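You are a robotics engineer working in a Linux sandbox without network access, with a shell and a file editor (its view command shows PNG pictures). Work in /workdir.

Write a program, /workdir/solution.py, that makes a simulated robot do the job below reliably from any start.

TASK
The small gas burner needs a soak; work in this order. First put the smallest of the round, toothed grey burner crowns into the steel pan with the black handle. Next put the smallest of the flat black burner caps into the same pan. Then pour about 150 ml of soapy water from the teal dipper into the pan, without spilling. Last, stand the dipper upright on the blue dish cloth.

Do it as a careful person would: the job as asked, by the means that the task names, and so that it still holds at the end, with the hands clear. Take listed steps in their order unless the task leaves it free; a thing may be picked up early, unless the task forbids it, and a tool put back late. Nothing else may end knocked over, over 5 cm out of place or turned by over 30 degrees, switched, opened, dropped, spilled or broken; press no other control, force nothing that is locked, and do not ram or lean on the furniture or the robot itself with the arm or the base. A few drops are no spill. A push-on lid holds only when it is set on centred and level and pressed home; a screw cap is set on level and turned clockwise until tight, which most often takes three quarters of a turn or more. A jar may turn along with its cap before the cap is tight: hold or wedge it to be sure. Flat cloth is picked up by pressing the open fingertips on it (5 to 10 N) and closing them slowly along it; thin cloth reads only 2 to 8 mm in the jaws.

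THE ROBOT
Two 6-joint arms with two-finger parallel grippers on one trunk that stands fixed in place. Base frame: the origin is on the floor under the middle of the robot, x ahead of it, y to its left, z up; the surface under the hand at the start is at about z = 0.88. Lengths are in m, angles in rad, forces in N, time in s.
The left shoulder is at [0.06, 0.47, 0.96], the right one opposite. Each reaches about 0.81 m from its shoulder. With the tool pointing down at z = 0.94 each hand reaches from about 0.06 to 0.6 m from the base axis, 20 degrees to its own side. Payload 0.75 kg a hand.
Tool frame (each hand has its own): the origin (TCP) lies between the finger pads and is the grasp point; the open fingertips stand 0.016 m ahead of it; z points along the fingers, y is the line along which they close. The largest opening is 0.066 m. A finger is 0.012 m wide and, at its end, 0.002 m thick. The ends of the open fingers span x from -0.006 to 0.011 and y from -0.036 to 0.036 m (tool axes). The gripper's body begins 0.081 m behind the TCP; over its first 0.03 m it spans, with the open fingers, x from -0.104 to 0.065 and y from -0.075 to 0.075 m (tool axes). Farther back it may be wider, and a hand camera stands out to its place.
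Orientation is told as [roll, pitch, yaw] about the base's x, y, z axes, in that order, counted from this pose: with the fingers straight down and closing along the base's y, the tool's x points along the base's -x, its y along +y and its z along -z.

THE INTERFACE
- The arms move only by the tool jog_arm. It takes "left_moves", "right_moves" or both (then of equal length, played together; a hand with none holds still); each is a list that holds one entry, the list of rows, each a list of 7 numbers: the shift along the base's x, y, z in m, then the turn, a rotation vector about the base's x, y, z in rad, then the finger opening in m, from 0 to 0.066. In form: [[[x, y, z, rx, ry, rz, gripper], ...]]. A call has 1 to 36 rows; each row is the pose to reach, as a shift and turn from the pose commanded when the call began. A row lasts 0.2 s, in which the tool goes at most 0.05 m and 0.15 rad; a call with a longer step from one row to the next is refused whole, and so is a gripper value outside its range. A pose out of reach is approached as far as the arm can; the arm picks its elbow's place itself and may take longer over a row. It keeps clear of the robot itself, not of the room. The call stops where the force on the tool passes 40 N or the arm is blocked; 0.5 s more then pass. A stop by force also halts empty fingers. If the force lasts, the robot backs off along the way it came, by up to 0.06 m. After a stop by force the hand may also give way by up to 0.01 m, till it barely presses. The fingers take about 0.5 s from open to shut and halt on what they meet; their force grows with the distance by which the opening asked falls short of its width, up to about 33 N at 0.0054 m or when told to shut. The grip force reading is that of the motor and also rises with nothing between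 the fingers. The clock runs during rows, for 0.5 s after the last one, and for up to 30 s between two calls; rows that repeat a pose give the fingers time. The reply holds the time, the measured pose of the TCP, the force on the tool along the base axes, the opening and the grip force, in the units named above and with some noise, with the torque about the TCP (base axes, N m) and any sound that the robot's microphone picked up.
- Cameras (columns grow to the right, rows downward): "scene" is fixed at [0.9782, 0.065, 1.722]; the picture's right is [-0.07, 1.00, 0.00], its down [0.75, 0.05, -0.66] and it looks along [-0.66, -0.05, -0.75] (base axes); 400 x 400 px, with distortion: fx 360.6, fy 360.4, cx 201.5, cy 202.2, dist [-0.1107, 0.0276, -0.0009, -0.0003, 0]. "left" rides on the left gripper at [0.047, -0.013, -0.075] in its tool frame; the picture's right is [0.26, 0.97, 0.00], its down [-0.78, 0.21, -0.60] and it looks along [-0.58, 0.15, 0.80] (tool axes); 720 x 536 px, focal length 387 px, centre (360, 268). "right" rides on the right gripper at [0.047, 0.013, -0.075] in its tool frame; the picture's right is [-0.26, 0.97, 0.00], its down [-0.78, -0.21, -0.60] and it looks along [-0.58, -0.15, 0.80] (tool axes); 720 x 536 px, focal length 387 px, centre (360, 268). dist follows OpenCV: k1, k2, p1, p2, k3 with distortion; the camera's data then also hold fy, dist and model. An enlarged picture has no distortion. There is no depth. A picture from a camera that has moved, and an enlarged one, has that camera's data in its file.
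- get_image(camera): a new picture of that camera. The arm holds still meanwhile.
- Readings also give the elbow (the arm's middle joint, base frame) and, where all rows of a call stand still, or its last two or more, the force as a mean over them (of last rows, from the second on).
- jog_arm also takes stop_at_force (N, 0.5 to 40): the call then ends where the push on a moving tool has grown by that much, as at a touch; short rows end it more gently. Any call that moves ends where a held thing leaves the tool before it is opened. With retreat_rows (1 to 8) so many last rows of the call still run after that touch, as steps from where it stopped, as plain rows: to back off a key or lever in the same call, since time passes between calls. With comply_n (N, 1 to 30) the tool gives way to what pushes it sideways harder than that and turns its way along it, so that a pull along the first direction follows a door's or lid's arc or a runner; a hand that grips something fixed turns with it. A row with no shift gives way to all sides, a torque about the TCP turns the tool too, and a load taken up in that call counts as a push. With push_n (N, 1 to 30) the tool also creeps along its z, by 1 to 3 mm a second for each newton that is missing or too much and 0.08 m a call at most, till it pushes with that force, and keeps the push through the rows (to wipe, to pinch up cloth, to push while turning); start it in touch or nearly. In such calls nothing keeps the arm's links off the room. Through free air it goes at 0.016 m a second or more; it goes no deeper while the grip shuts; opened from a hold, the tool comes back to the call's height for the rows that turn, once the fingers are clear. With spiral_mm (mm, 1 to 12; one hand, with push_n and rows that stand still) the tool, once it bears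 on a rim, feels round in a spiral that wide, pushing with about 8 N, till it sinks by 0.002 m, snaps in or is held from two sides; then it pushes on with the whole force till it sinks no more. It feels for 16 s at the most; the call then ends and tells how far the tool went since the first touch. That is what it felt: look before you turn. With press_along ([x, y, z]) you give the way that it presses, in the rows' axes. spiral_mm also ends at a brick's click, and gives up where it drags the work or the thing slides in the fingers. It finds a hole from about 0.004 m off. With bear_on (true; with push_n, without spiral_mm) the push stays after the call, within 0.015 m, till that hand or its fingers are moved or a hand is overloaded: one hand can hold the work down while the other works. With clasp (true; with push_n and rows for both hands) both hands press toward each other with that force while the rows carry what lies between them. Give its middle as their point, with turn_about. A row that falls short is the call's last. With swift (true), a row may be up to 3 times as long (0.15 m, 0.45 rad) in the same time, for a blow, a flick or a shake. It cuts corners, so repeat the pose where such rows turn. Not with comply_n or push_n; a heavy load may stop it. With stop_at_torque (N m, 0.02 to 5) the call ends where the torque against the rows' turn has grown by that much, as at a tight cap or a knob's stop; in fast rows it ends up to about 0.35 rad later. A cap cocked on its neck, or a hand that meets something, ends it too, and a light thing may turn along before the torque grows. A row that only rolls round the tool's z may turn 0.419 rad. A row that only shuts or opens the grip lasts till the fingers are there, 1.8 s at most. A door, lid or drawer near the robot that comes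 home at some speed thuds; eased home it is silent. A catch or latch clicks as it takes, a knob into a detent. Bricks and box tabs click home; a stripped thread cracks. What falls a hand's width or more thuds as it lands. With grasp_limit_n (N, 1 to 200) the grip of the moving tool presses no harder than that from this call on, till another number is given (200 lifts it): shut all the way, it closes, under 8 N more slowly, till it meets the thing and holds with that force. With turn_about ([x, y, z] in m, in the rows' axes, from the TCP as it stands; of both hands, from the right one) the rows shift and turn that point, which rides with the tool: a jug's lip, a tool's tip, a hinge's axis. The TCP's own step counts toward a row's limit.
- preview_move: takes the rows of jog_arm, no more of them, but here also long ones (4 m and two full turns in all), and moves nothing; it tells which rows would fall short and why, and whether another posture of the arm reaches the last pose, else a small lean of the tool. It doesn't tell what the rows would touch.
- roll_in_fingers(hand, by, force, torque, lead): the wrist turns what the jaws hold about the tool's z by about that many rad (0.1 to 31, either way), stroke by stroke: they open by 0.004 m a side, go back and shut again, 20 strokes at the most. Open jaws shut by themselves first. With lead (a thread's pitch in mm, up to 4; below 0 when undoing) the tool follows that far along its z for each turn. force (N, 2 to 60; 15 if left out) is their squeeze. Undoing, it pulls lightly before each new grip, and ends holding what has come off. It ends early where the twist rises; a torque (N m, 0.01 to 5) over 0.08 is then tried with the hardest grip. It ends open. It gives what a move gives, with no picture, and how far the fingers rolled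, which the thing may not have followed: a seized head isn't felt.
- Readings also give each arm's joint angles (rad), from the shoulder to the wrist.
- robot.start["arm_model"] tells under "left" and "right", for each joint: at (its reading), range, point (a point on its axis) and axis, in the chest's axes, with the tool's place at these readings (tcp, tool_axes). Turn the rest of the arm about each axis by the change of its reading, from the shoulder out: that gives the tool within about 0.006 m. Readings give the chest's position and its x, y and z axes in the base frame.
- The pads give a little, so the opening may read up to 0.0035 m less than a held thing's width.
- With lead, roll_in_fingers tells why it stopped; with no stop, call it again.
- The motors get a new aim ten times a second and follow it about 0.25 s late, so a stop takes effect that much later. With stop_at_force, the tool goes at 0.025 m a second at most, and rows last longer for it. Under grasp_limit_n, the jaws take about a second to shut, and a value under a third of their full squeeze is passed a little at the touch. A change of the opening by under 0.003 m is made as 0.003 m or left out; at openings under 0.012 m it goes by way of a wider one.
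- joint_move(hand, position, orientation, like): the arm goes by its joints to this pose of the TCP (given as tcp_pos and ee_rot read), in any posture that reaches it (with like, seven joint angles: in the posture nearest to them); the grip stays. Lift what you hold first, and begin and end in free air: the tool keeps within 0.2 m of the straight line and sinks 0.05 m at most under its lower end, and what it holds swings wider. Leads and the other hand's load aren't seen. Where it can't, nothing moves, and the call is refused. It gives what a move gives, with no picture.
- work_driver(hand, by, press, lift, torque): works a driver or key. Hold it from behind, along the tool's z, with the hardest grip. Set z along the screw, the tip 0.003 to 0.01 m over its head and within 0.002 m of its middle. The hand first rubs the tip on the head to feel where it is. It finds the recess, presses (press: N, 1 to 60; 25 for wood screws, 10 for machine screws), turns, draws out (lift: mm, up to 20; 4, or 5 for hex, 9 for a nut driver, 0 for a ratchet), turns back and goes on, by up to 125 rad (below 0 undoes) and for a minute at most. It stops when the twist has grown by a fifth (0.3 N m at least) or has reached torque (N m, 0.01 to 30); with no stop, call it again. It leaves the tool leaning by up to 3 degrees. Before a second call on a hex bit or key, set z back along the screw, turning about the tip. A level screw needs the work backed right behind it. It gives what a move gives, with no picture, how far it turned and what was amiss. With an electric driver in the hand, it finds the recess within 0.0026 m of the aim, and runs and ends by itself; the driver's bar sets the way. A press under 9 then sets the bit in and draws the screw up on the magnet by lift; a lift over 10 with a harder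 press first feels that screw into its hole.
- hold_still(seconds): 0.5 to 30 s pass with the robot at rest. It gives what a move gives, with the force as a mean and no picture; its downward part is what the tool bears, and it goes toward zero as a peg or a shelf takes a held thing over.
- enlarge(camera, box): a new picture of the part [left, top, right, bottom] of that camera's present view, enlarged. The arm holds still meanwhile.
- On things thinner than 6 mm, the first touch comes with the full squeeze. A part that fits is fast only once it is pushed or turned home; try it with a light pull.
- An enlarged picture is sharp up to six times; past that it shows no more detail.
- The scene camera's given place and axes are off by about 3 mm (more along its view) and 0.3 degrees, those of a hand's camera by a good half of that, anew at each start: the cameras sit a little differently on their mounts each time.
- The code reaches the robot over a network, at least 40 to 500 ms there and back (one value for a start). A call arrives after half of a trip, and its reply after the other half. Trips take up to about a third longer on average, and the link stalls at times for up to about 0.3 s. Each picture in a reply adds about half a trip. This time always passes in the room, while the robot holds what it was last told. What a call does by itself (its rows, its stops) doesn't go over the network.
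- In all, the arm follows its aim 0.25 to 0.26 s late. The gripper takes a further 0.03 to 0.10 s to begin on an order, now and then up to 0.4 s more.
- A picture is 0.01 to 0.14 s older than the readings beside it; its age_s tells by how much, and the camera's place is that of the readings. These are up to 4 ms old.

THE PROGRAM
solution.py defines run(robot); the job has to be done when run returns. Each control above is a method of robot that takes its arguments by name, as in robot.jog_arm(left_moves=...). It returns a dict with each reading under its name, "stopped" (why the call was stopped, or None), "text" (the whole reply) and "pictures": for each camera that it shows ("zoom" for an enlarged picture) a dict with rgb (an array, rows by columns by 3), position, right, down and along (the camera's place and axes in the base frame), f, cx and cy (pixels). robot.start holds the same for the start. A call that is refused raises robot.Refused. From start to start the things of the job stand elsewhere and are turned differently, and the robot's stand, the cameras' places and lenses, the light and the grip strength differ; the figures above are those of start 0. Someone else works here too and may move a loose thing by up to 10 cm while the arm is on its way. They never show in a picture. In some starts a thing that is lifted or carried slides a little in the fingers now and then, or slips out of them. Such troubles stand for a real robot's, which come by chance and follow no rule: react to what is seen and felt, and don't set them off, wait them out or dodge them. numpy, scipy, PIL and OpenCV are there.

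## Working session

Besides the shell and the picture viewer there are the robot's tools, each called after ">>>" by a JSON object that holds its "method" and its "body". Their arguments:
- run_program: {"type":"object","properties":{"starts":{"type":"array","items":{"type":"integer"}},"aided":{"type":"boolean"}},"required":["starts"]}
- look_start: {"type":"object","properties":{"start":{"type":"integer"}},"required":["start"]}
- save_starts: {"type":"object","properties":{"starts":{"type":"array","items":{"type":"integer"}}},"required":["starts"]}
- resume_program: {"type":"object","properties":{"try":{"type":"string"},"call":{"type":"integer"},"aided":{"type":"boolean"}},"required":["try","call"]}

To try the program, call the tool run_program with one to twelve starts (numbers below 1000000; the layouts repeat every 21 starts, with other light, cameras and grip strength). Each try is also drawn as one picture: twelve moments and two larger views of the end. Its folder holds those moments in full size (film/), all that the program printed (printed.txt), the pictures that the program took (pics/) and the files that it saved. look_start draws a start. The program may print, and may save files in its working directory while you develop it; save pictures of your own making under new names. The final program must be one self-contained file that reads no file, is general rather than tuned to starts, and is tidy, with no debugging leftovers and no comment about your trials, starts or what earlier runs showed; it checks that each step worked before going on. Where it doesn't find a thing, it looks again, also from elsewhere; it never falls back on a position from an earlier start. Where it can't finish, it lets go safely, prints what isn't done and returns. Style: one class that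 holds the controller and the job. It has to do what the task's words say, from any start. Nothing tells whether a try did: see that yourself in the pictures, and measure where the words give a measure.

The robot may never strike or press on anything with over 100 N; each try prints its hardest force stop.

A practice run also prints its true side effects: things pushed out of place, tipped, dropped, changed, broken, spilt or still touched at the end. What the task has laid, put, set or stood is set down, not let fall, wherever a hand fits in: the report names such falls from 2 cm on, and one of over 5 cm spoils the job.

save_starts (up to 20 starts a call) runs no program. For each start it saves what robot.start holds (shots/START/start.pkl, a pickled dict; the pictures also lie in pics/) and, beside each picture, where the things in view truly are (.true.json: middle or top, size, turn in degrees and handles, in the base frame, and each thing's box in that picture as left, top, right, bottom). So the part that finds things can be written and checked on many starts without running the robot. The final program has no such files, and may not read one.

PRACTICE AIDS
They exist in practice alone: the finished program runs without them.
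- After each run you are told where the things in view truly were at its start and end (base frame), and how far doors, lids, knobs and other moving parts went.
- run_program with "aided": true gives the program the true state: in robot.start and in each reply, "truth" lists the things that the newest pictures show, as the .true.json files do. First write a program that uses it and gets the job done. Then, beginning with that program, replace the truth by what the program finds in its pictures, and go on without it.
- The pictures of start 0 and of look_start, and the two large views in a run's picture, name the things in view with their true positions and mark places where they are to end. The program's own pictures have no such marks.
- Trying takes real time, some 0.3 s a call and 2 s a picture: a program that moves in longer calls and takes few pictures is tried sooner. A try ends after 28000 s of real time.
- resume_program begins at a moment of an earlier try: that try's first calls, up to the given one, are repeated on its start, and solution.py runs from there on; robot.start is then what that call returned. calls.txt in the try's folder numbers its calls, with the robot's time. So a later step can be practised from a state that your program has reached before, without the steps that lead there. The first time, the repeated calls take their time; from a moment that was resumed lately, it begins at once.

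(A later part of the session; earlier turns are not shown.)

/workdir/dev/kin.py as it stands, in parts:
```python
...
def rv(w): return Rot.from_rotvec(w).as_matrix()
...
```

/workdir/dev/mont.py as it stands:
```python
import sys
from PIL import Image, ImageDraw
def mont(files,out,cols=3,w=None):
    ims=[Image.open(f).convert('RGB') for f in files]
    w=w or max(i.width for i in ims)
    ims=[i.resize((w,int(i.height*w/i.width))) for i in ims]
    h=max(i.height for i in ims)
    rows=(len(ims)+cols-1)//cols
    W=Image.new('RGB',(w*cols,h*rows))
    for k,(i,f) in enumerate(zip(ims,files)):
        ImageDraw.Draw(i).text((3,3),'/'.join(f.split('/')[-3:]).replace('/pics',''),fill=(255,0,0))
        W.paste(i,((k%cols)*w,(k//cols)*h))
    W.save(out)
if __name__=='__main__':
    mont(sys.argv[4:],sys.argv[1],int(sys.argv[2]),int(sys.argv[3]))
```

```bash
cd /workdir; cat > dev/t2.py <<'EOF'
import pickle,json,sys
sys.path.insert(0,'dev')
from kin import *
np.set_printoptions(precision=1,suppress=True,linewidth=160)
def proj(c,P,w,t):
    d=(np.array(P)-c['position']-t)@rv(w); z=d@c['along']
    return np.stack([c['cx']+c['f']*(d@c['right'])/z, c['cy']+c['f']*(d@c['down'])/z],-1)
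def hit(c,u,z):
    d=c['along']+c['right']*(u[0]-c['cx'])/c['f']+c['down']*(u[1]-c['cy'])/c['f']
    return c['position']+d*(z-c['position'][2])/d[2]
for i in range(21):
    s=pickle.load(open(f'shots/{i}/start.pkl','rb'))
    for h in ['right']:
        c=s['pictures'][h]
        T=[t for t in json.load(open(f'shots/{i}/pics/000_{h}.true.json'))['things'] if 'box' in t and (t['name'].startswith(('small')))]
        print(i,[ (t['name'][13:],(hit(c,np.reshape(t['box'],(2,2)).mean(0)+.5,t['centre'][2])-t['centre'])[:2]*1000) for t in T])
EOF
python3 dev/t2.py
```

```text
0 [('crown', array([ -9.9, -21.3])), ('cap', array([-12.3, -14.6]))]
1 [('crown', array([ 12.1, -13.4])), ('cap', array([ 17.5, -15.3]))]
2 [('crown', array([ 11.3, -10.2])), ('cap', array([14.7, -4.6]))]
3 [('crown', array([ 1. , -3.5])), ('cap', array([-2.6, -7.6]))]
4 [('crown', array([ 3.5, -4.3])), ('cap', array([-2.1, -2.3]))]
5 [('crown', array([11.5,  6.6])), ('cap', array([-15.1,   6.5]))]
6 [('crown', array([ 10.4, -25.5])), ('cap', array([ 13.8, -31.7]))]
7 [('crown', array([4.2, 7.2])), ('cap', array([7.9, 9.4]))]
8 [('crown', array([-10.5,  -0.5])), ('cap', array([-11. ,   3.6]))]
9 [('crown', array([-0.1, -5.9])), ('cap', array([-1.4, -4.7]))]
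10 [('crown', array([ 4. , -2.3])), ('cap', array([-5.7, -2.6]))]
11 [('crown', array([10.5, -1.6])), ('cap', array([14.9, -1.3]))]
12 [('crown', array([-0.6,  6.4])), ('cap', array([-0.5,  6.2]))]
13 [('crown', array([ 10.5, -21.6])), ('cap', array([ 13. , -25.4]))]
14 [('crown', array([ 26.4, -16.7])), ('cap', array([ 12.3, -15.1]))]
15 [('cap', array([ 19.4, -14.9]))]
16 [('crown', array([-24.4,   8.3])), ('cap', array([-23.8,   7.4]))]
17 [('crown', array([18.2, -3.5])), ('cap', array([14.8, -3.1]))]
18 [('crown', array([  0.8, -26.9])), ('cap', array([  3.7, -31.9]))]
19 [('crown', array([-18.7,  -0. ])), ('cap', array([-30.1,   5.2]))]
20 [('crown', array([-40.3,  45. ])), ('cap', array([-37.9,  40.9]))]
```

```bash
cd /workdir; cat > dev/base.py <<'EOF'
import numpy as np, pickle, cv2, os
from scipy.spatial.transform import Rotation as Rot
np.set_printoptions(precision=4,suppress=True,linewidth=170)
R0=np.diag([-1.,1.,-1.])
def rpy(r,p,y): return Rot.from_euler('xyz',[r,p,y]).as_matrix()@R0
def rv(w): return Rot.from_rotvec(w).as_matrix()
def lg(R): return Rot.from_matrix(R).as_rotvec()
def proj(c,P):
    d=np.array(P)-c['position']; z=d@c['along']
    return c['cx']+c['f']*(d@c['right'])/z, c['cy']+c['f']*(d@c['down'])/z
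class B:
    def __init__(s,robot):
        s.r=robot; s.last=robot.start; s.log=[('start',{},robot.start)]; s.grip={h:min(.066,robot.start[h+'_finger_gap']+.001) for h in ['left','right']}
        s.T={t['name']:t for t in robot.start.get('truth',[])}
        s.scene=robot.start['pictures'].get('scene')
    def call(s,name,**k):
        out=getattr(s.r,name)(**k)
        s.log.append((name,k,out))
        if 'left_tcp_pos' in out: s.last=out
        for t in out.get('truth',[]): s.T[t['name']]=t
        if 'text' in out:
            x=[l for l in out['text'].split('\n') if not l.startswith(('left_','right_','time','chest','taken')) and 'joints allow' not in l and 'times;' not in l]
            if x or out['stopped']: print('   >>',len(s.log)-1,out['stopped'],x)
        return out
    def pose(s,h):
        return np.array(s.last[h+'_tcp_pos']), rpy(*s.last[h+'_ee_rot'])
    def go(s,h,p,R,grip=None,step=.04,turn=.12,**k):
        p0,Ra=s.pose(h)
        if grip is not None: s.grip[h]=grip
        d=np.array(p)-p0; w=lg(R@Ra.T)
        return s.rel(h,d,w,step,turn,**k)
    def rel(s,h,d,w,step=.04,turn=.12,**k):
        d=np.array(d,float);w=np.array(w,float)
        n=int(min(36,max(1,np.ceil(np.linalg.norm(d)/step),np.ceil(np.linalg.norm(w)/turn))))
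        rows=[[*map(float,d*(i+1)/n),*map(float,w*(i+1)/n),s.grip[h]] for i in range(n)]
        return s.call('jog_arm',**{h+'_moves':[rows]},**k)
    def fine(s,h,p,R,n=3,**k):
        for i in range(n):
            s.go(h,p,R,**k); p0,Ra=s.pose(h)
            if np.linalg.norm(p-p0)<.0015 and np.linalg.norm(lg(R@Ra.T))<.01: break
    def jaws(s,h,g,**k):
        s.grip[h]=g
        return s.call('jog_arm',**{h+'_moves':[[[0,0,0,0,0,0,g]]*3]},**k)
    def zoom(s,P,w=40,cam='scene'):
        u,v=proj(s.scene,P)
        return s.call('enlarge',camera=cam,box=[int(u-w),int(v-w),int(u+w),int(v+w)])
    def show(s,h,tag=''):
        o=s.last; print(tag,len(s.log)-1,o['time_s'],o[h+'_tcp_pos'],o[h+'_ee_rot'],'F',o[h+'_force'],o[h+'_torque'],'gap',o[h+'_finger_gap'],o[h+'_grip_force'],'q',o[h+'_joint angles'])
    def save(s): pickle.dump(s.log,open('log.pkl','wb'))
EOF
cat dev/base.py > solution.py; cat >> solution.py <<'EOF'
def run(robot):
    b=B(robot)
    t=b.T['water dipper']; y=np.radians(t['yaw']); eh=np.array([np.cos(y),np.sin(y),0]); es=np.array([np.sin(y),-np.cos(y),0])
    H=np.array(t['handles'][0]); C=H-eh*.135
    h='left'
    # side view with the right hand
    b.fine('right',np.array([.36,-.15,1.08]),rv([0,0,1.2])@rpy(0,-.7,0))
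    b.call('get_image',camera='right')
    for al,d in [(0,.10),(.8,.11)]:
        R=rv([0,0,y-np.pi])@rpy(0,-al,0)
        G=C+eh*d; G[2]=.96
        b.fine(h,G-R[:,2]*.08,R,grip=.066); b.show(h,'above'); b.call('get_image',camera=h)
        b.fine(h,G,R,step=.01); b.show(h,'at'); b.call('get_image',camera=h)
        b.jaws(h,0); b.show(h,'shut'); b.call('get_image',camera=h); b.zoom(C+eh*.05,50); print(b.T['water dipper'])
        for i in range(4):
            b.rel(h,[0,0,.012],[0,0,0],step=.004); b.show(h,'lift'); b.call('get_image',camera=h); print(b.T['water dipper'])
            if b.T['water dipper']['tilt']>12: break
        b.zoom(C+eh*.05,50)
        b.rel(h,[0,0,-.012*(i+1)],[0,0,0],step=.004); b.show(h,'down')
        b.jaws(h,.066); b.go(h,G-R[:,2]*.08,R); b.call('get_image',camera=h); print(b.T['water dipper'])
    b.save()
EOF
```

```text
(no output)
```

>>> {"method": "run_program", "body": {"starts": [0], "aided": true}}

```text
start 0: the program ran to its end; ended at 54 s after 52 calls; force stops 0; side effects: spilled 5 ml or g; something was spilt; picture: runs/004_start0/film.png
truly, at the start (base frame, m): small burner crown middle [0.314, -0.317, 0.89], turned 63.0 degrees; milk pan middle [0.342, -0.009, 0.929], turned -171.0 degrees; small burner cap middle [0.344, -0.175, 0.882], turned -70.0 degrees; water dipper middle [0.38, 0.265, 0.925], turned 96.0 degrees; dish cloth middle [0.628, 0.113, 0.881], its own corners [[0.521, 0.21, 0.881], [0.529, 0.013, 0.881], [0.728, 0.02, 0.881], [0.72, 0.217, 0.881]], 100% lying open
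truly, at the end (base frame, m): small burner crown middle [0.314, -0.317, 0.89], turned 63.0 degrees; milk pan middle [0.342, -0.009, 0.929], turned -171.0 degrees; small burner cap middle [0.344, -0.175, 0.882], turned -70.0 degrees; water dipper middle [0.378, 0.28, 0.925], turned 99.0 degrees; dish cloth middle [0.628, 0.113, 0.881], its own corners [[0.521, 0.21, 0.881], [0.529, 0.013, 0.881], [0.728, 0.02, 0.881], [0.72, 0.217, 0.881]], 100% lying open; washing up bowl middle [0.685, 0.505, 0.955], turned 0.0 degrees; dish brush middle [0.68, 0.275, 0.9], turned -4.0 degrees; wok burner crown middle [0.672, -0.253, 0.891], turned -90.0 degrees; soap bar middle [0.659, -0.357, 0.893], turned -36.0 degrees
truly, parts that move: top drawer slides from 0 (shut) to 475 (open) mm: 0 at the start, 0 to 0 on the way, 0 at the end; second drawer slides from 0 (shut) to 475 (open) mm: 0 at the start, 0 to 0 on the way, 0 at the end
2.11, 0.827, 1.332, -1.864]
at 35 38.4 [0.3699, 0.3072, 0.9583] [0.004, -0.803, -1.471] F [3.6, -2.5, 3.9] [0.19, -0.1, 0.08] gap 0.0659 0.0 q [0.068, -0.049, 0.0, 2.203, 0.944, 1.063, -1.922]
shut 37 40.2 [0.369, 0.3076, 0.9578] [-0.005, -0.799, -1.462] F [-1.0, -1.3, 1.1] [0.43, -0.19, 0.14] gap 0.0252 32.9 q [0.068, -0.047, 0.0, 2.203, 0.941, 1.065, -1.915]
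{'name': 'water dipper', 'centre': [0.387, 0.267, 0.925], 'size': [0.282, 0.162, 0.091], 'yaw': 101.0, 'tilt': 0, 'foot_top_z': [0.879, 0.971], 'handles': [[0.368, 0.334, 0.961]]}
lift 40 42.0 [0.3665, 0.3081, 0.9595] [-0.035, -0.794, -1.449] F [-1.4, -1.6, -9.9] [0.29, -0.5, 0.44] gap 0.0252 32.9 q [0.066, -0.049, 0.0, 2.194, 0.923, 1.087, -1.888]
{'name': 'water dipper', 'centre': [0.383, 0.267, 0.926], 'size': [0.282, 0.162, 0.091], 'yaw': 101.0, 'tilt': 1, 'foot_top_z': [0.879, 0.974], 'handles': [[0.366, 0.334, 0.963]]}
lift 42 43.6 [0.3655, 0.3096, 0.9631] [-0.077, -0.78, -1.414] F [2.7, -0.9, -17.8] [0.65, -0.21, 0.38] gap 0.0252 33.1 q [0.066, -0.051, 0.0, 2.175, 0.895, 1.115, -1.838]
{'name': 'water dipper', 'centre': [0.381, 0.269, 0.929], 'size': [0.282, 0.162, 0.091], 'yaw': 101.0, 'tilt': 3, 'foot_top_z': [0.877, 0.981], 'handles': [[0.364, 0.336, 0.967]]}
lift 44 45.1 [0.3664, 0.3099, 0.9749] [-0.077, -0.778, -1.414] F [2.1, 0.0, -16.9] [0.6, -0.24, 0.37] gap 0.0252 33.5 q [0.066, -0.07, 0.0, 2.152, 0.878, 1.14, -1.801]
{'name': 'water dipper', 'centre': [0.381, 0.269, 0.941], 'size': [0.282, 0.162, 0.091], 'yaw': 101.0, 'tilt': 3, 'foot_top_z': [0.888, 0.993], 'handles': [[0.365, 0.336, 0.979]]}
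   >> 46 stopped in row 3 (left hand): the held thing left the tool; the commanded pose is now the measured one ['stopped in row 3 (left hand): the held thing left the tool; the commanded pose is now the measured one']
lift 46 47.3 [0.3683, 0.3078, 0.9946] [-0.051, -0.796, -1.433] F [2.5, 0.5, 2.6] [0.07, 0.15, -0.13] gap 0.0 25.4 q [0.065, -0.101, 0.0, 2.121, 0.878, 1.173, -1.772]
{'name': 'water dipper', 'centre': [0.379, 0.275, 0.925], 'size': [0.282, 0.162, 0.091], 'yaw': 99.0, 'tilt': 0, 'foot_top_z': [0.88, 0.971], 'handles': [[0.362, 0.342, 0.962]]}
down 49 50.9 [0.3704, 0.3089, 0.9552] [-0.025, -0.81, -1.445] F [0.7, 4.2, 10.0] [-0.25, 0.26, -0.12] gap 0.0 25.5 q [0.058, -0.033, 0.0, 2.203, 0.953, 1.072, -1.923]
{'name': 'water dipper', 'centre': [0.378, 0.28, 0.925], 'size': [0.282, 0.162, 0.091], 'yaw': 99.0, 'tilt': 0, 'foot_top_z': [0.88, 0.971], 'handles': [[0.362, 0.347, 0.962]]}
```

```bash
cd /workdir; cut -c1-250 runs/004_start0/printed.txt | head -32; ls runs/004_start0/pics/*.png | xargs -n1 basename | tr '\n' ' '; cd runs/004_start0/pics; python3 /workdir/dev/mont.py /tmp/a.png 4 450 $(ls *.png | tail -n +4)
```

```text
above 7 10.4 [0.3707, 0.2983, 1.0394] [0.002, -0.005, -1.47] F [13.4, -7.0, 5.2] [0.11, 0.32, -0.03] gap 0.0659 0.0 q [0.503, -0.016, 0.0, 1.658, 0.003, 1.494, -0.967]
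at 11 14.9 [0.3704, 0.298, 0.9576] [-0.003, 0.007, -1.464] F [-10.9, 6.2, -3.4] [-0.27, -0.27, 0.0] gap 0.0659 0.0 q [0.508, 0.045, 0.0, 1.864, -0.003, 1.239, -0.956]
shut 13 16.9 [0.3709, 0.2982, 0.9574] [-0.007, 0.005, -1.473] F [-11.0, 5.4, -0.2] [-0.12, -0.26, -0.13] gap 0.0223 33.1 q [0.506, 0.049, 0.0, 1.861, -0.002, 1.241, -0.967]
{'name': 'water dipper', 'centre': [0.383, 0.265, 0.925], 'size': [0.282, 0.162, 0.091], 'yaw': 100.0, 'tilt': 0, 'foot_top_z': [0.88, 0.971], 'handles': [[0.365, 0.333, 0.962]]}
lift 16 18.7 [0.3698, 0.2988, 0.9631] [-0.019, 0.014, -1.468] F [-7.6, 3.7, -8.5] [0.01, -0.27, -0.06] gap 0.0221 32.5 q [0.506, 0.049, 0.0, 1.841, -0.002, 1.276, -0.963]
{'name': 'water dipper', 'centre': [0.382, 0.267, 0.93], 'size': [0.282, 0.162, 0.091], 'yaw': 101.0, 'tilt': 3, 'foot_top_z': [0.878, 0.982], 'handles': [[0.364, 0.333, 0.969]]}
lift 18 20.2 [0.3707, 0.2986, 0.972] [-0.026, 0.019, -1.468] F [-5.2, 1.8, -9.8] [0.0, -0.35, -0.03] gap 0.0221 33.3 q [0.504, 0.049, 0.0, 1.81, -0.002, 1.316, -0.962]
{'name': 'water dipper', 'centre': [0.382, 0.269, 0.937], 'size': [0.282, 0.162, 0.091], 'yaw': 101.0, 'tilt': 6, 'foot_top_z': [0.876, 0.998], 'handles': [[0.365, 0.332, 0.98]]}
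lift 20 21.8 [0.3714, 0.2982, 0.9809] [-0.032, 0.024, -1.466] F [1.0, -0.6, -10.8] [-0.06, -0.38, 0.02] gap 0.0218 33.2 q [0.504, 0.047, 0.0, 1.78, -0.002, 1.354, -0.962]
{'name': 'water dipper', 'centre': [0.382, 0.27, 0.944], 'size': [0.282, 0.162, 0.091], 'yaw': 101.0, 'tilt': 9, 'foot_top_z': [0.874, 1.013], 'handles': [[0.366, 0.331, 0.991]]}
lift 22 23.4 [0.3718, 0.298, 0.9899] [-0.04, 0.03, -1.466] F [2.8, -3.1, -12.3] [-0.06, -0.32, 0.01] gap 0.0218 32.6 q [0.504, 0.047, 0.0, 1.751, -0.002, 1.393, -0.96]
{'name': 'water dipper', 'centre': [0.382, 0.273, 0.951], 'size': [0.282, 0.162, 0.091], 'yaw': 101.0, 'tilt': 13, 'foot_top_z': [0.872, 1.03], 'handles': [[0.366, 0.33, 1.002]]}
down 25 27.0 [0.3728, 0.2979, 0.9618] [0.0, 0.002, -1.47] F [1.3, -0.3, 7.4] [-0.05, 0.39, -0.07] gap 0.0218 33.3 q [0.504, 0.045, 0.0, 1.85, -0.002, 1.25, -0.967]
{'name': 'water dipper', 'centre': [0.385, 0.266, 0.925], 'size': [0.282, 0.162, 0.091], 'yaw': 101.0, 'tilt': 0, 'foot_top_z': [0.88, 0.971], 'handles': [[0.366, 0.333, 0.962]]}
above 31 34.1 [0.3611, 0.3649, 1.0126] [-0.019, -0.798, -1.458] F [-10.1, 1.0, -0.7] [-0.27, 0.21, -0.2] gap 0.0659 0.1 q [-0.129, -0.152, 0.0, 2.11, 0.827, 1.332, -1.864]
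at 35 38.4 [0.3699, 0.3072, 0.9583] [0.004, -0.803, -1.471] F [3.6, -2.5, 3.9] [0.19, -0.1, 0.08] gap 0.0659 0.0 q [0.068, -0.049, 0.0, 2.203, 0.944, 1.063, -1.922]
shut 37 40.2 [0.369, 0.3076, 0.9578] [-0.005, -0.799, -1.462] F [-1.0, -1.3, 1.1] [0.43, -0.19, 0.14] gap 0.0252 32.9 q [0.068, -0.047, 0.0, 2.203, 0.941, 1.065, -1.915]
{'name': 'water dipper', 'centre': [0.387, 0.267, 0.925], 'size': [0.282, 0.162, 0.091], 'yaw': 101.0, 'tilt': 0, 'foot_top_z': [0.879, 0.971], 'handles': [[0.368, 0.334, 0.961]]}
lift 40 42.0 [0.3665, 0.3081, 0.9595] [-0.035, -0.794, -1.449] F [-1.4, -1.6, -9.9] [0.29, -0.5, 0.44] gap 0.0252 32.9 q [0.066, -0.049, 0.0, 2.194, 0.923, 1.087, -1.888]
{'name': 'water dipper', 'centre': [0.383, 0.267, 0.926], 'size': [0.282, 0.162, 0.091], 'yaw': 101.0, 'tilt': 1, 'foot_top_z': [0.879, 0.974], 'handles': [[0.366, 0.334, 0.963]]}
lift 42 43.6 [0.3655, 0.3096, 0.9631] [-0.077, -0.78, -1.414] F [2.7, -0.9, -17.8] [0.65, -0.21, 0.38] gap 0.0252 33.1 q [0.066, -0.051, 0.0, 2.175, 0.895, 1.115, -1.838]
{'name': 'water dipper', 'centre': [0.381, 0.269, 0.929], 'size': [0.282, 0.162, 0.091], 'yaw': 101.0, 'tilt': 3, 'foot_top_z': [0.877, 0.981], 'handles': [[0.364, 0.336, 0.967]]}
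lift 44 45.1 [0.3664, 0.3099, 0.9749] [-0.077, -0.778, -1.414] F [2.1, 0.0, -16.9] [0.6, -0.24, 0.37] gap 0.0252 33.5 q [0.066, -0.07, 0.0, 2.152, 0.878, 1.14, -1.801]
{'name': 'water dipper', 'centre': [0.381, 0.269, 0.941], 'size': [0.282, 0.162, 0.091], 'yaw': 101.0, 'tilt': 3, 'foot_top_z': [0.888, 0.993], 'handles': [[0.365, 0.336, 0.979]]}
   >> 46 stopped in row 3 (left hand): the held thing left the tool; the commanded pose is now the measured one ['stopped in row 3 (left hand): the held thing left the tool; the commanded pose is now the measured one']
lift 46 47.3 [0.3683, 0.3078, 0.9946] [-0.051, -0.796, -1.433] F [2.5, 0.5, 2.6] [0.07, 0.15, -0.13] gap 0.0 25.4 q [0.065, -0.101, 0.0, 2.121, 0.878, 1.173, -1.772]
{'name': 'water dipper', 'centre': [0.379, 0.275, 0.925], 'size': [0.282, 0.162, 0.091], 'yaw': 99.0, 'tilt': 0, 'foot_top_z': [0.88, 0.971], 'handles': [[0.362, 0.342, 0.962]]}
down 49 50.9 [0.3704, 0.3089, 0.9552] [-0.025, -0.81, -1.445] F [0.7, 4.2, 10.0] [-0.25, 0.26, -0.12] gap 0.0 25.5 q [0.058, -0.033, 0.0, 2.203, 0.953, 1.072, -1.923]
{'name': 'water dipper', 'centre': [0.378, 0.28, 0.925], 'size': [0.282, 0.162, 0.091], 'yaw': 99.0, 'tilt': 0, 'foot_top_z': [0.88, 0.971], 'handles': [[0.362, 0.347, 0.962]]}
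000_left.png 000_right.png 000_scene.png 005_right.png 010_left.png 014_left.png 017_left.png 018_zoom.png 020_left.png 022_left.png 024_left.png 027_left.png 028_zoom.png 033_left.png 038_left.png 043_left.png 045_left.png 046_zoom.png 048_left.png 051_left.png 053_left.png 055_left.png 056_zoom.png 061_left.png 
```

View /tmp/a.png

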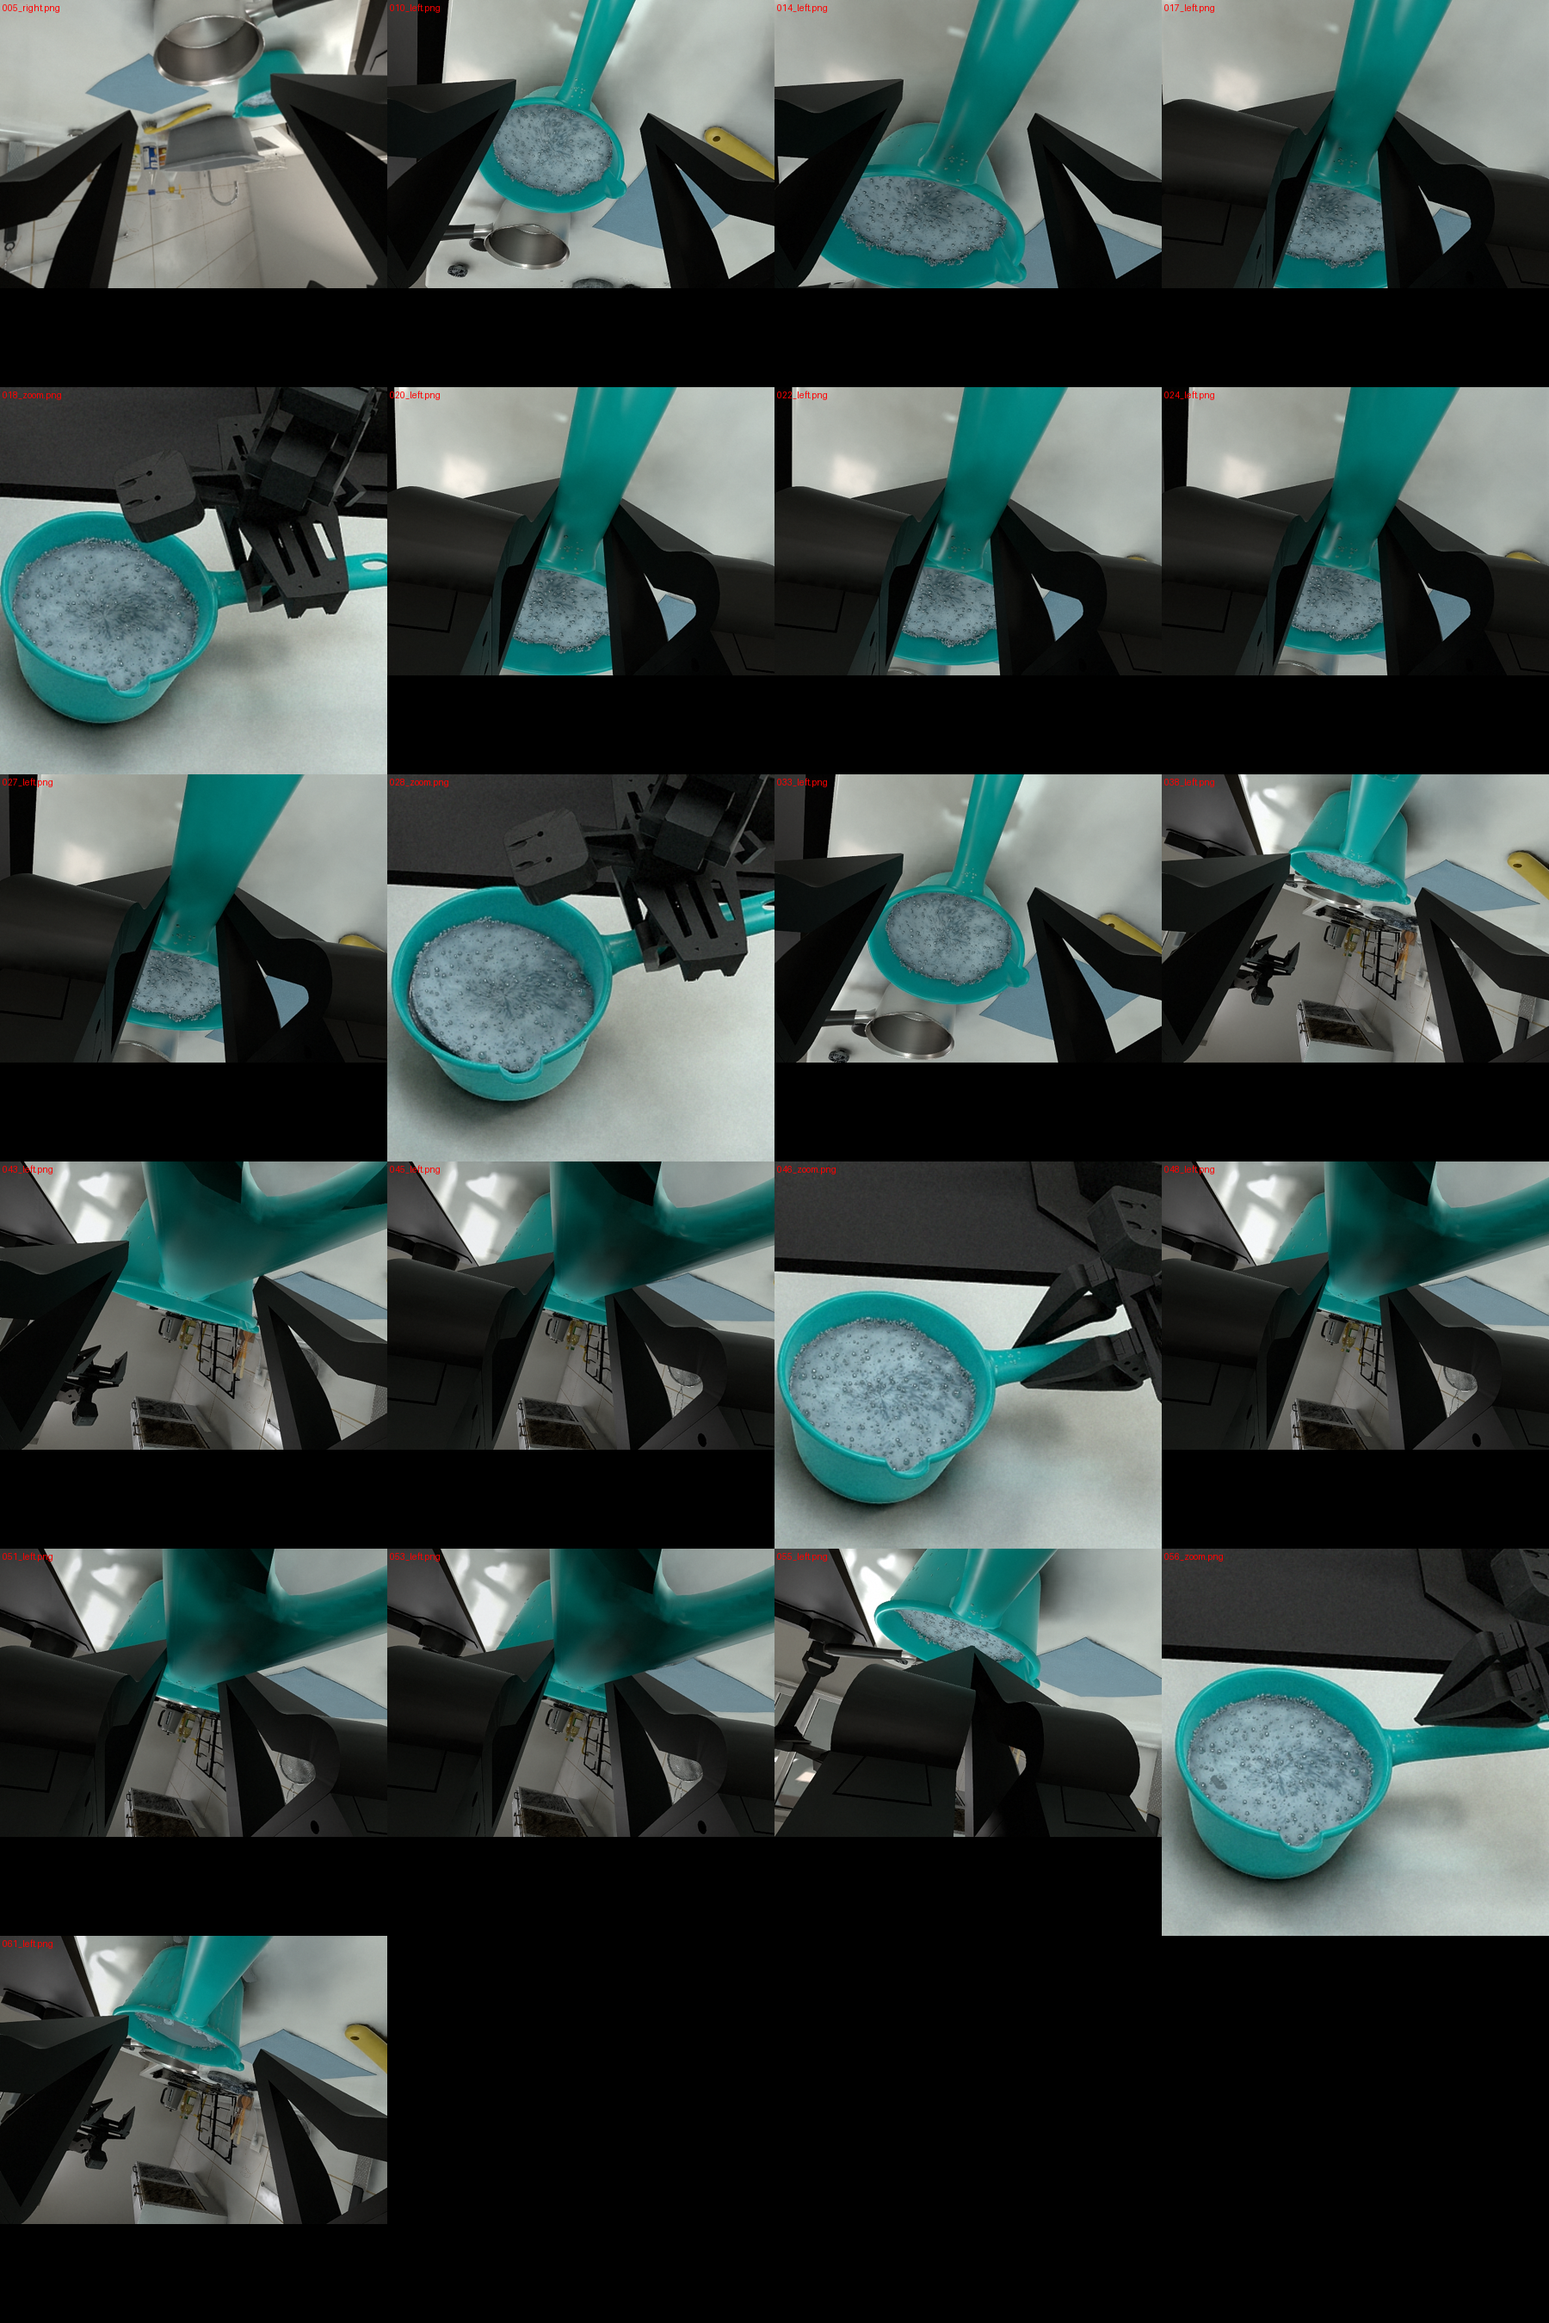

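```bash
cd /workdir; cat dev/base.py > solution.py; cat >> solution.py <<'EOF'
def run(robot):
    b=B(robot)
    def geo():
        t=b.T['water dipper']; y=np.radians(t['yaw']); eh=np.array([np.cos(y),np.sin(y),0]); es=np.array([np.sin(y),-np.cos(y),0])
        H=np.array(t['handles'][0]); return y,eh,es,H-eh*.135
    y,eh,es,C=geo()
    h='left'
    def st():
        t=b.T['water dipper']; print('      ',t['centre'],t['yaw'],t['tilt'],t['foot_top_z'],t['handles'])
    R=rv([0,0,y-np.pi-np.pi/2])@rpy(0,-.75,0)
    b.go(h,C+eh*.08+es*.2+[0,0,.12],R)
    b.fine(h,C+eh*.08+es*.19+[0,0,-.03],R); b.call('get_image',camera=h)
    b.call('enlarge',camera=h,box=[200,100,560,368])
    b.go(h,C+eh*.12+es*.2+[0,0,.12],R)
    for al,d in [(1.3,.125)]:
        y,eh,es,C=geo()
        R=rv([0,0,y-np.pi])@rpy(0,-al,0)
        G=C+eh*d; G[2]=.958
        b.fine(h,G+eh*.02+[0,0,.1],R,grip=.066); b.show(h,'above'); b.call('get_image',camera=h)
        b.fine(h,G+eh*.02+[0,0,.04],R,grip=.066); b.show(h,'above'); b.call('get_image',camera=h)
        b.fine(h,G,R,step=.01); b.show(h,'at'); b.call('get_image',camera=h)
        b.jaws(h,0); b.show(h,'shut'); b.call('get_image',camera=h); b.zoom(C+eh*.1,50); st()
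        for i in range(7):
            o=b.rel(h,[0,0,.012],[0,0,0],step=.004); b.show(h,'lift'); b.call('get_image',camera='scene'); st()
            if b.T['water dipper']['tilt']>10 or o['stopped']: break
        b.zoom(C+eh*.1,50);b.call('get_image',camera=h)
        b.rel(h,[0,0,-.012*(i+1)],[0,0,0],step=.004); b.show(h,'down')
        b.jaws(h,.066); b.go(h,G+[0,0,.1],R); b.call('get_image',camera='scene'); st()
    b.save()
EOF
```

```text
(no output)
```

>>> {"method": "run_program", "body": {"starts": [4], "aided": true}}

```text
start 4: the program ran to its end; ended at 38 s after 41 calls; force stops 0; side effects: none; picture: runs/005_start4/film.png
truly, at the start (base frame, m): small burner crown middle [0.473, -0.207, 0.89], turned -62.0 degrees; milk pan middle [0.353, -0.044, 0.929], turned -170.0 degrees; small burner cap middle [0.4, -0.295, 0.882], turned 19.0 degrees; water dipper middle [0.362, 0.16, 0.925], turned -177.0 degrees; dish cloth middle [0.628, 0.113, 0.881], its own corners [[0.521, 0.209, 0.881], [0.529, 0.013, 0.881], [0.728, 0.02, 0.881], [0.72, 0.217, 0.881]], 100% lying open; washing up bowl middle [0.685, 0.505, 0.955], turned 0.0 degrees
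truly, at the end (base frame, m): small burner crown middle [0.473, -0.207, 0.89], turned -62.0 degrees; milk pan middle [0.353, -0.044, 0.929], turned -170.0 degrees; small burner cap middle [0.4, -0.295, 0.882], turned 19.0 degrees; water dipper middle [0.37, 0.175, 0.925], turned -176.0 degrees; dish cloth middle [0.628, 0.113, 0.881], its own corners [[0.521, 0.209, 0.881], [0.529, 0.013, 0.881], [0.728, 0.02, 0.881], [0.72, 0.217, 0.881]], 100% lying open; dish brush middle [0.68, 0.275, 0.9], turned -4.0 degrees
.2 [0.2828, 0.1512, 0.996] [0.031, -1.298, 0.021] F [0.1, 6.2, 2.1] [-0.15, 0.2, -0.43] gap 0.0661 0.1 q [1.478, 0.154, 0.0, 2.135, -1.388, 1.363, 2.255]
at 17 18.7 [0.3033, 0.1514, 0.9585] [-0.012, -1.3, 0.061] F [-4.4, -3.7, 7.7] [0.13, 0.06, 0.35] gap 0.0661 0.0 q [1.417, 0.251, 0.0, 2.162, -1.464, 1.3, 2.386]
shut 19 20.4 [0.3037, 0.151, 0.9572] [-0.004, -1.302, 0.044] F [-1.5, -2.8, 6.9] [0.09, 0.2, -0.02] gap 0.025 33.6 q [1.415, 0.253, 0.0, 2.168, -1.473, 1.295, 2.391]
       [0.366, 0.172, 0.924] -176.0 4 [0.867, 0.981] [[0.295, 0.162, 0.956]]
lift 22 21.9 [0.3033, 0.1522, 0.9575] [0.078, -1.297, -0.037] F [1.3, -3.6, -5.9] [-0.21, 0.19, -0.31] gap 0.025 32.1 q [1.415, 0.25, 0.0, 2.168, -1.466, 1.295, 2.365]
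       [0.366, 0.174, 0.924] -176.0 4 [0.87, 0.979] [[0.295, 0.163, 0.956]]
lift 24 23.2 [0.3031, 0.1562, 0.9592] [0.16, -1.278, -0.103] F [-0.7, 0.7, -14.4] [-0.06, 0.41, -0.08] gap 0.025 33.1 q [1.412, 0.236, 0.0, 2.166, -1.438, 1.295, 2.32]
       [0.365, 0.179, 0.925] -176.0 3 [0.871, 0.979] [[0.295, 0.167, 0.958]]
lift 26 24.4 [0.3034, 0.157, 0.9672] [0.185, -1.267, -0.124] F [0.0, 1.6, -16.5] [-0.13, 0.73, -0.27] gap 0.025 32.8 q [1.41, 0.211, 0.0, 2.159, -1.422, 1.295, 2.276]
       [0.365, 0.18, 0.932] -176.0 3 [0.879, 0.986] [[0.295, 0.168, 0.966]]
lift 28 25.7 [0.3035, 0.1561, 0.9799] [0.184, -1.265, -0.124] F [1.6, 0.9, -16.5] [-0.18, 0.88, -0.48] gap 0.025 33.1 q [1.41, 0.182, 0.0, 2.143, -1.408, 1.3, 2.231]
       [0.365, 0.179, 0.944] -176.0 3 [0.891, 0.998] [[0.295, 0.167, 0.978]]
lift 30 27.1 [0.3036, 0.1553, 0.9912] [0.18, -1.265, -0.119] F [1.5, 1.6, -16.6] [-0.19, 0.9, -0.44] gap 0.025 32.7 q [1.41, 0.157, 0.0, 2.129, -1.398, 1.307, 2.192]
       [0.365, 0.178, 0.955] -176.0 3 [0.903, 1.008] [[0.295, 0.166, 0.989]]
lift 32 28.4 [0.3035, 0.1546, 1.003] [0.185, -1.265, -0.126] F [1.2, 0.7, -16.9] [-0.17, 0.83, -0.47] gap 0.025 32.9 q [1.41, 0.131, 0.0, 2.115, -1.388, 1.314, 2.149]
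       [0.365, 0.177, 0.967] -176.0 3 [0.914, 1.02] [[0.295, 0.165, 1.001]]
lift 34 29.7 [0.3034, 0.1544, 1.0143] [0.183, -1.265, -0.126] F [0.0, 0.4, -17.2] [-0.2, 0.83, -0.5] gap 0.025 32.7 q [1.41, 0.108, 0.0, 2.1, -1.379, 1.319, 2.11]
       [0.365, 0.176, 0.978] -176.0 3 [0.925, 1.031] [[0.295, 0.164, 1.012]]
down 38 34.8 [0.3051, 0.1528, 0.9573] [0.014, -1.298, 0.037] F [-3.1, 0.7, 8.4] [0.12, 0.52, -0.01] gap 0.0248 32.5 q [1.41, 0.251, 0.0, 2.166, -1.466, 1.295, 2.382]
       [0.37, 0.175, 0.925] -176.0 0 [0.88, 0.971] [[0.301, 0.165, 0.962]]
```

```bash
cd /workdir; cd runs/005_start4/pics; ls *.png | tr '\n' ' '; python3 /workdir/dev/mont.py /tmp/a.png 3 560 $(ls *.png | tail -n +4 | grep -v scene)
```

```text
000_left.png 000_right.png 000_scene.png 006_left.png 007_zoom.png 013_left.png 017_left.png 021_left.png 023_left.png 024_zoom.png 026_scene.png 028_scene.png 030_scene.png 032_scene.png 034_scene.png 036_scene.png 038_scene.png 039_zoom.png 040_left.png 045_scene.png 
```

View /tmp/a.png

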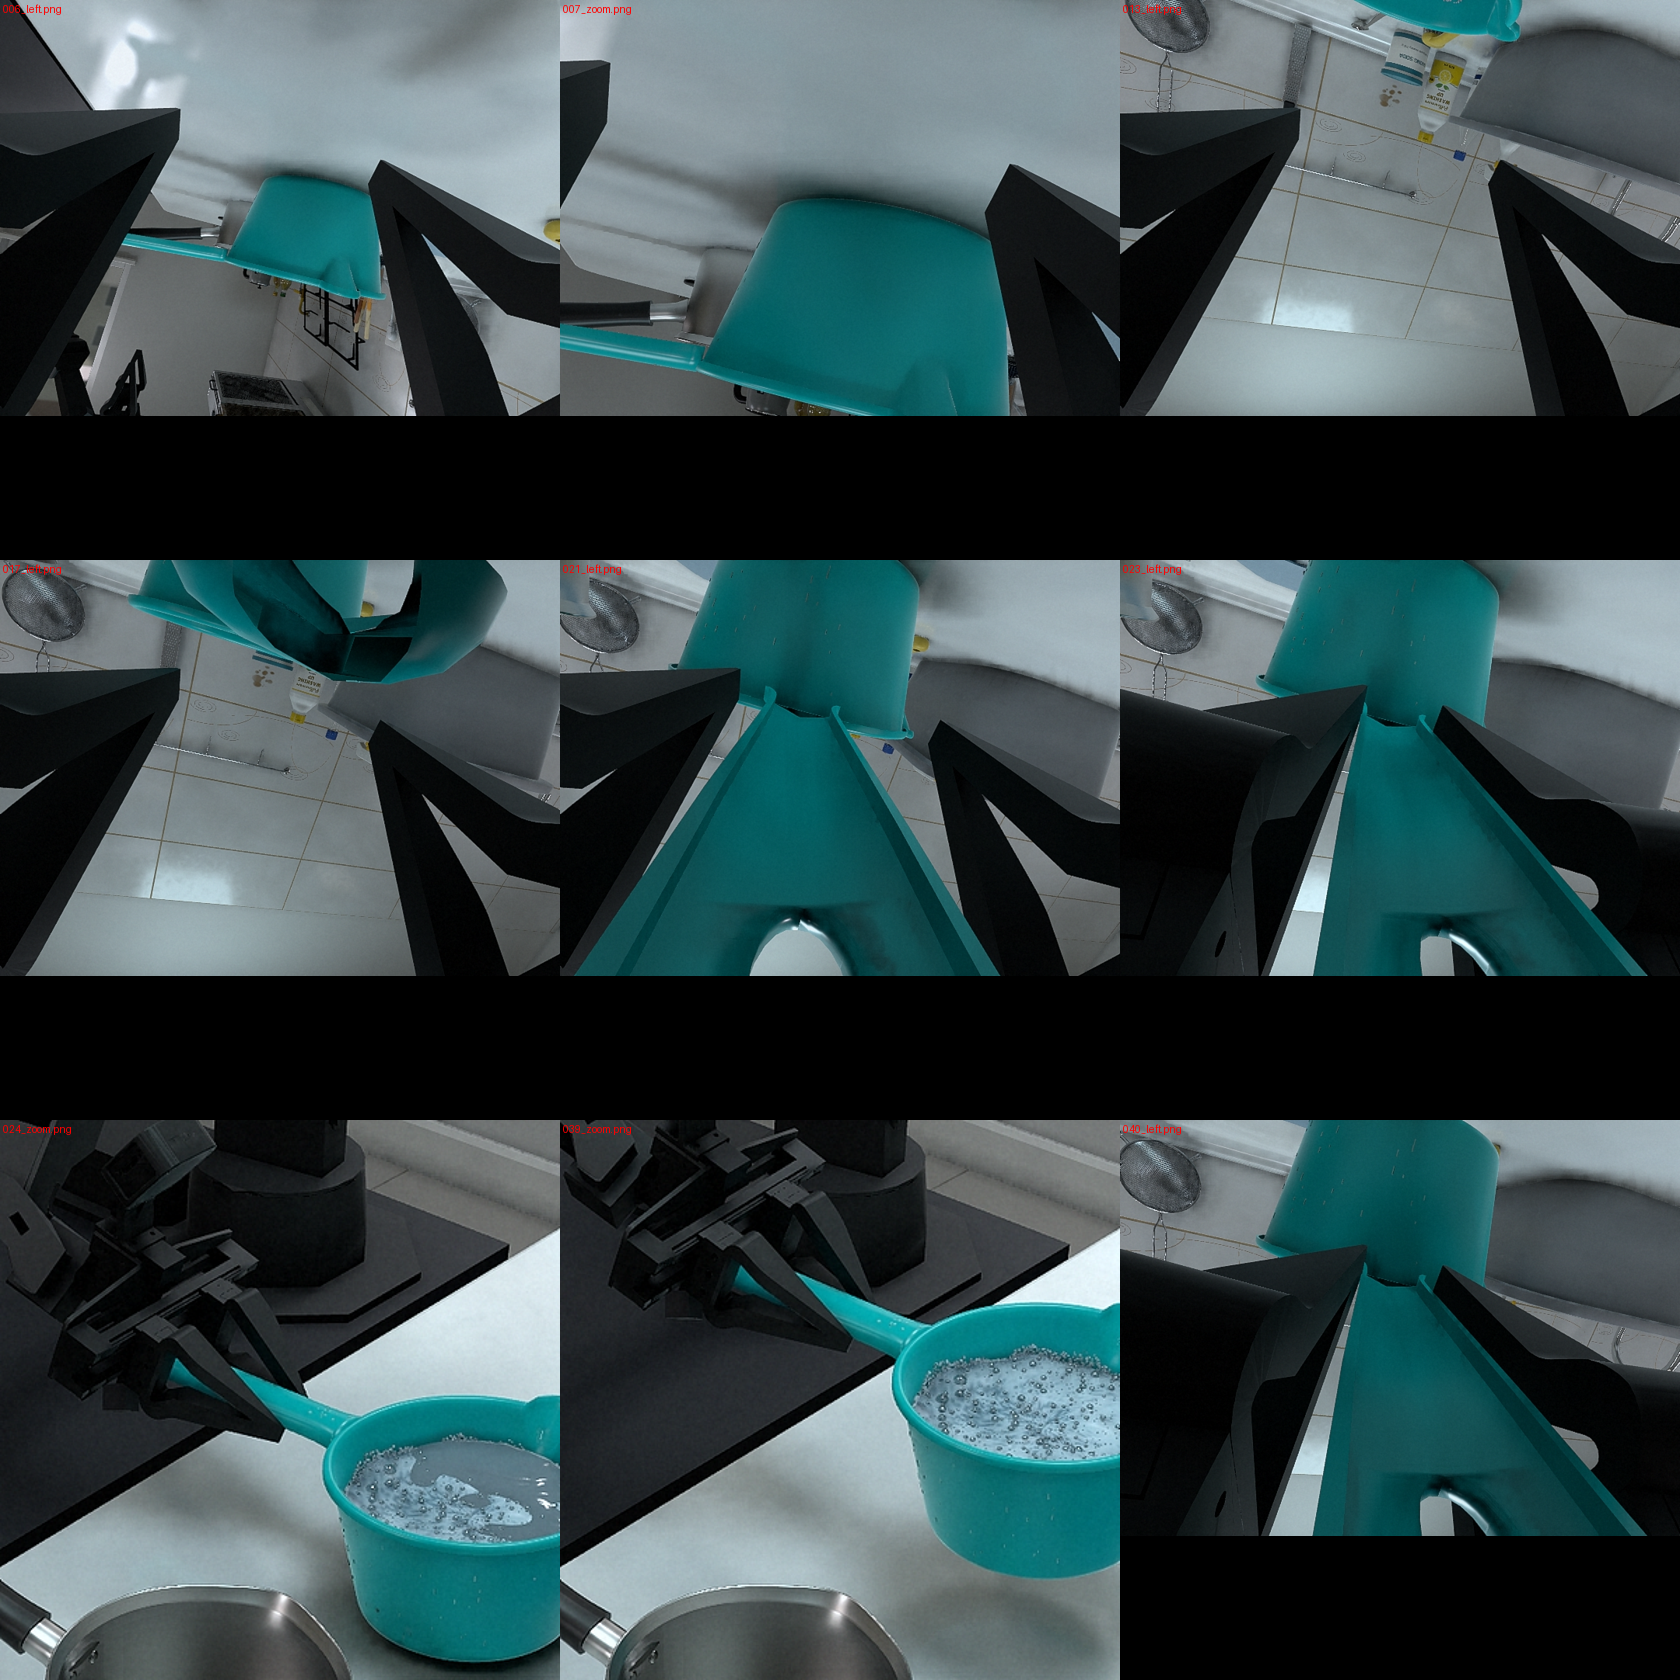

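```bash
cd /workdir; cat dev/base.py > solution.py; cat >> solution.py <<'EOF'
def run(robot):
    b=B(robot)
    def geo():
        t=b.T['water dipper']; y=np.radians(t['yaw']); eh=np.array([np.cos(y),np.sin(y),0]); es=np.array([np.sin(y),-np.cos(y),0])
        H=np.array(t['handles'][0]); return y,eh,es,H-eh*.135
    h='left'
    def st(tag=''):
        b.call('get_image',camera='scene')
        t=b.T['water dipper']; o=b.last; print('  ',tag,len(b.log)-1,t['yaw'],t['tilt'],t['foot_top_z'],'|',o[h+'_tcp_pos'][2],o[h+'_finger_gap'],o[h+'_grip_force'])
        return t
    for al,d,deep in [(0,.10,.04),(0,.105,.065),(.5,.11,.03),(.5,.115,.05),(.8,.12,.03),(.8,.11,0),(1.05,.12,.02)]:
        print('== grip',al,d,deep)
        y,eh,es,C=geo()
        R=rv([0,0,y-np.pi])@rpy(0,-al,0)
        G=C+eh*d; G[2]=.962; G=G+R[:,2]*deep
        b.go(h,G+[0,0,.12],R,grip=.066)
        b.fine(h,G,R,step=.02)
        b.jaws(h,0,grasp_limit_n=200); st('shut'); b.zoom(C+eh*.1,50)
        for i in range(4):
            o=b.rel(h,[0,0,.012],[0,0,0],step=.004); t=st('lift')
            if t['tilt']>8 or o['stopped'] or t['centre'][2]>.945: break
        t0=t['tilt']
        if t0<=8 and not o['stopped']:
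          for f in [26,20,15,11]:
            o=b.jaws(h,0,grasp_limit_n=f); t=st(f)
            if t['tilt']>t0+2 or o['stopped']: break
        b.rel(h,[0,0,-.012*(i+1)],[0,0,0],step=.004)
        b.jaws(h,.066); b.go(h,G+[0,0,.12],R); st('off')
    b.save()
EOF
```

```text
(no output)
```

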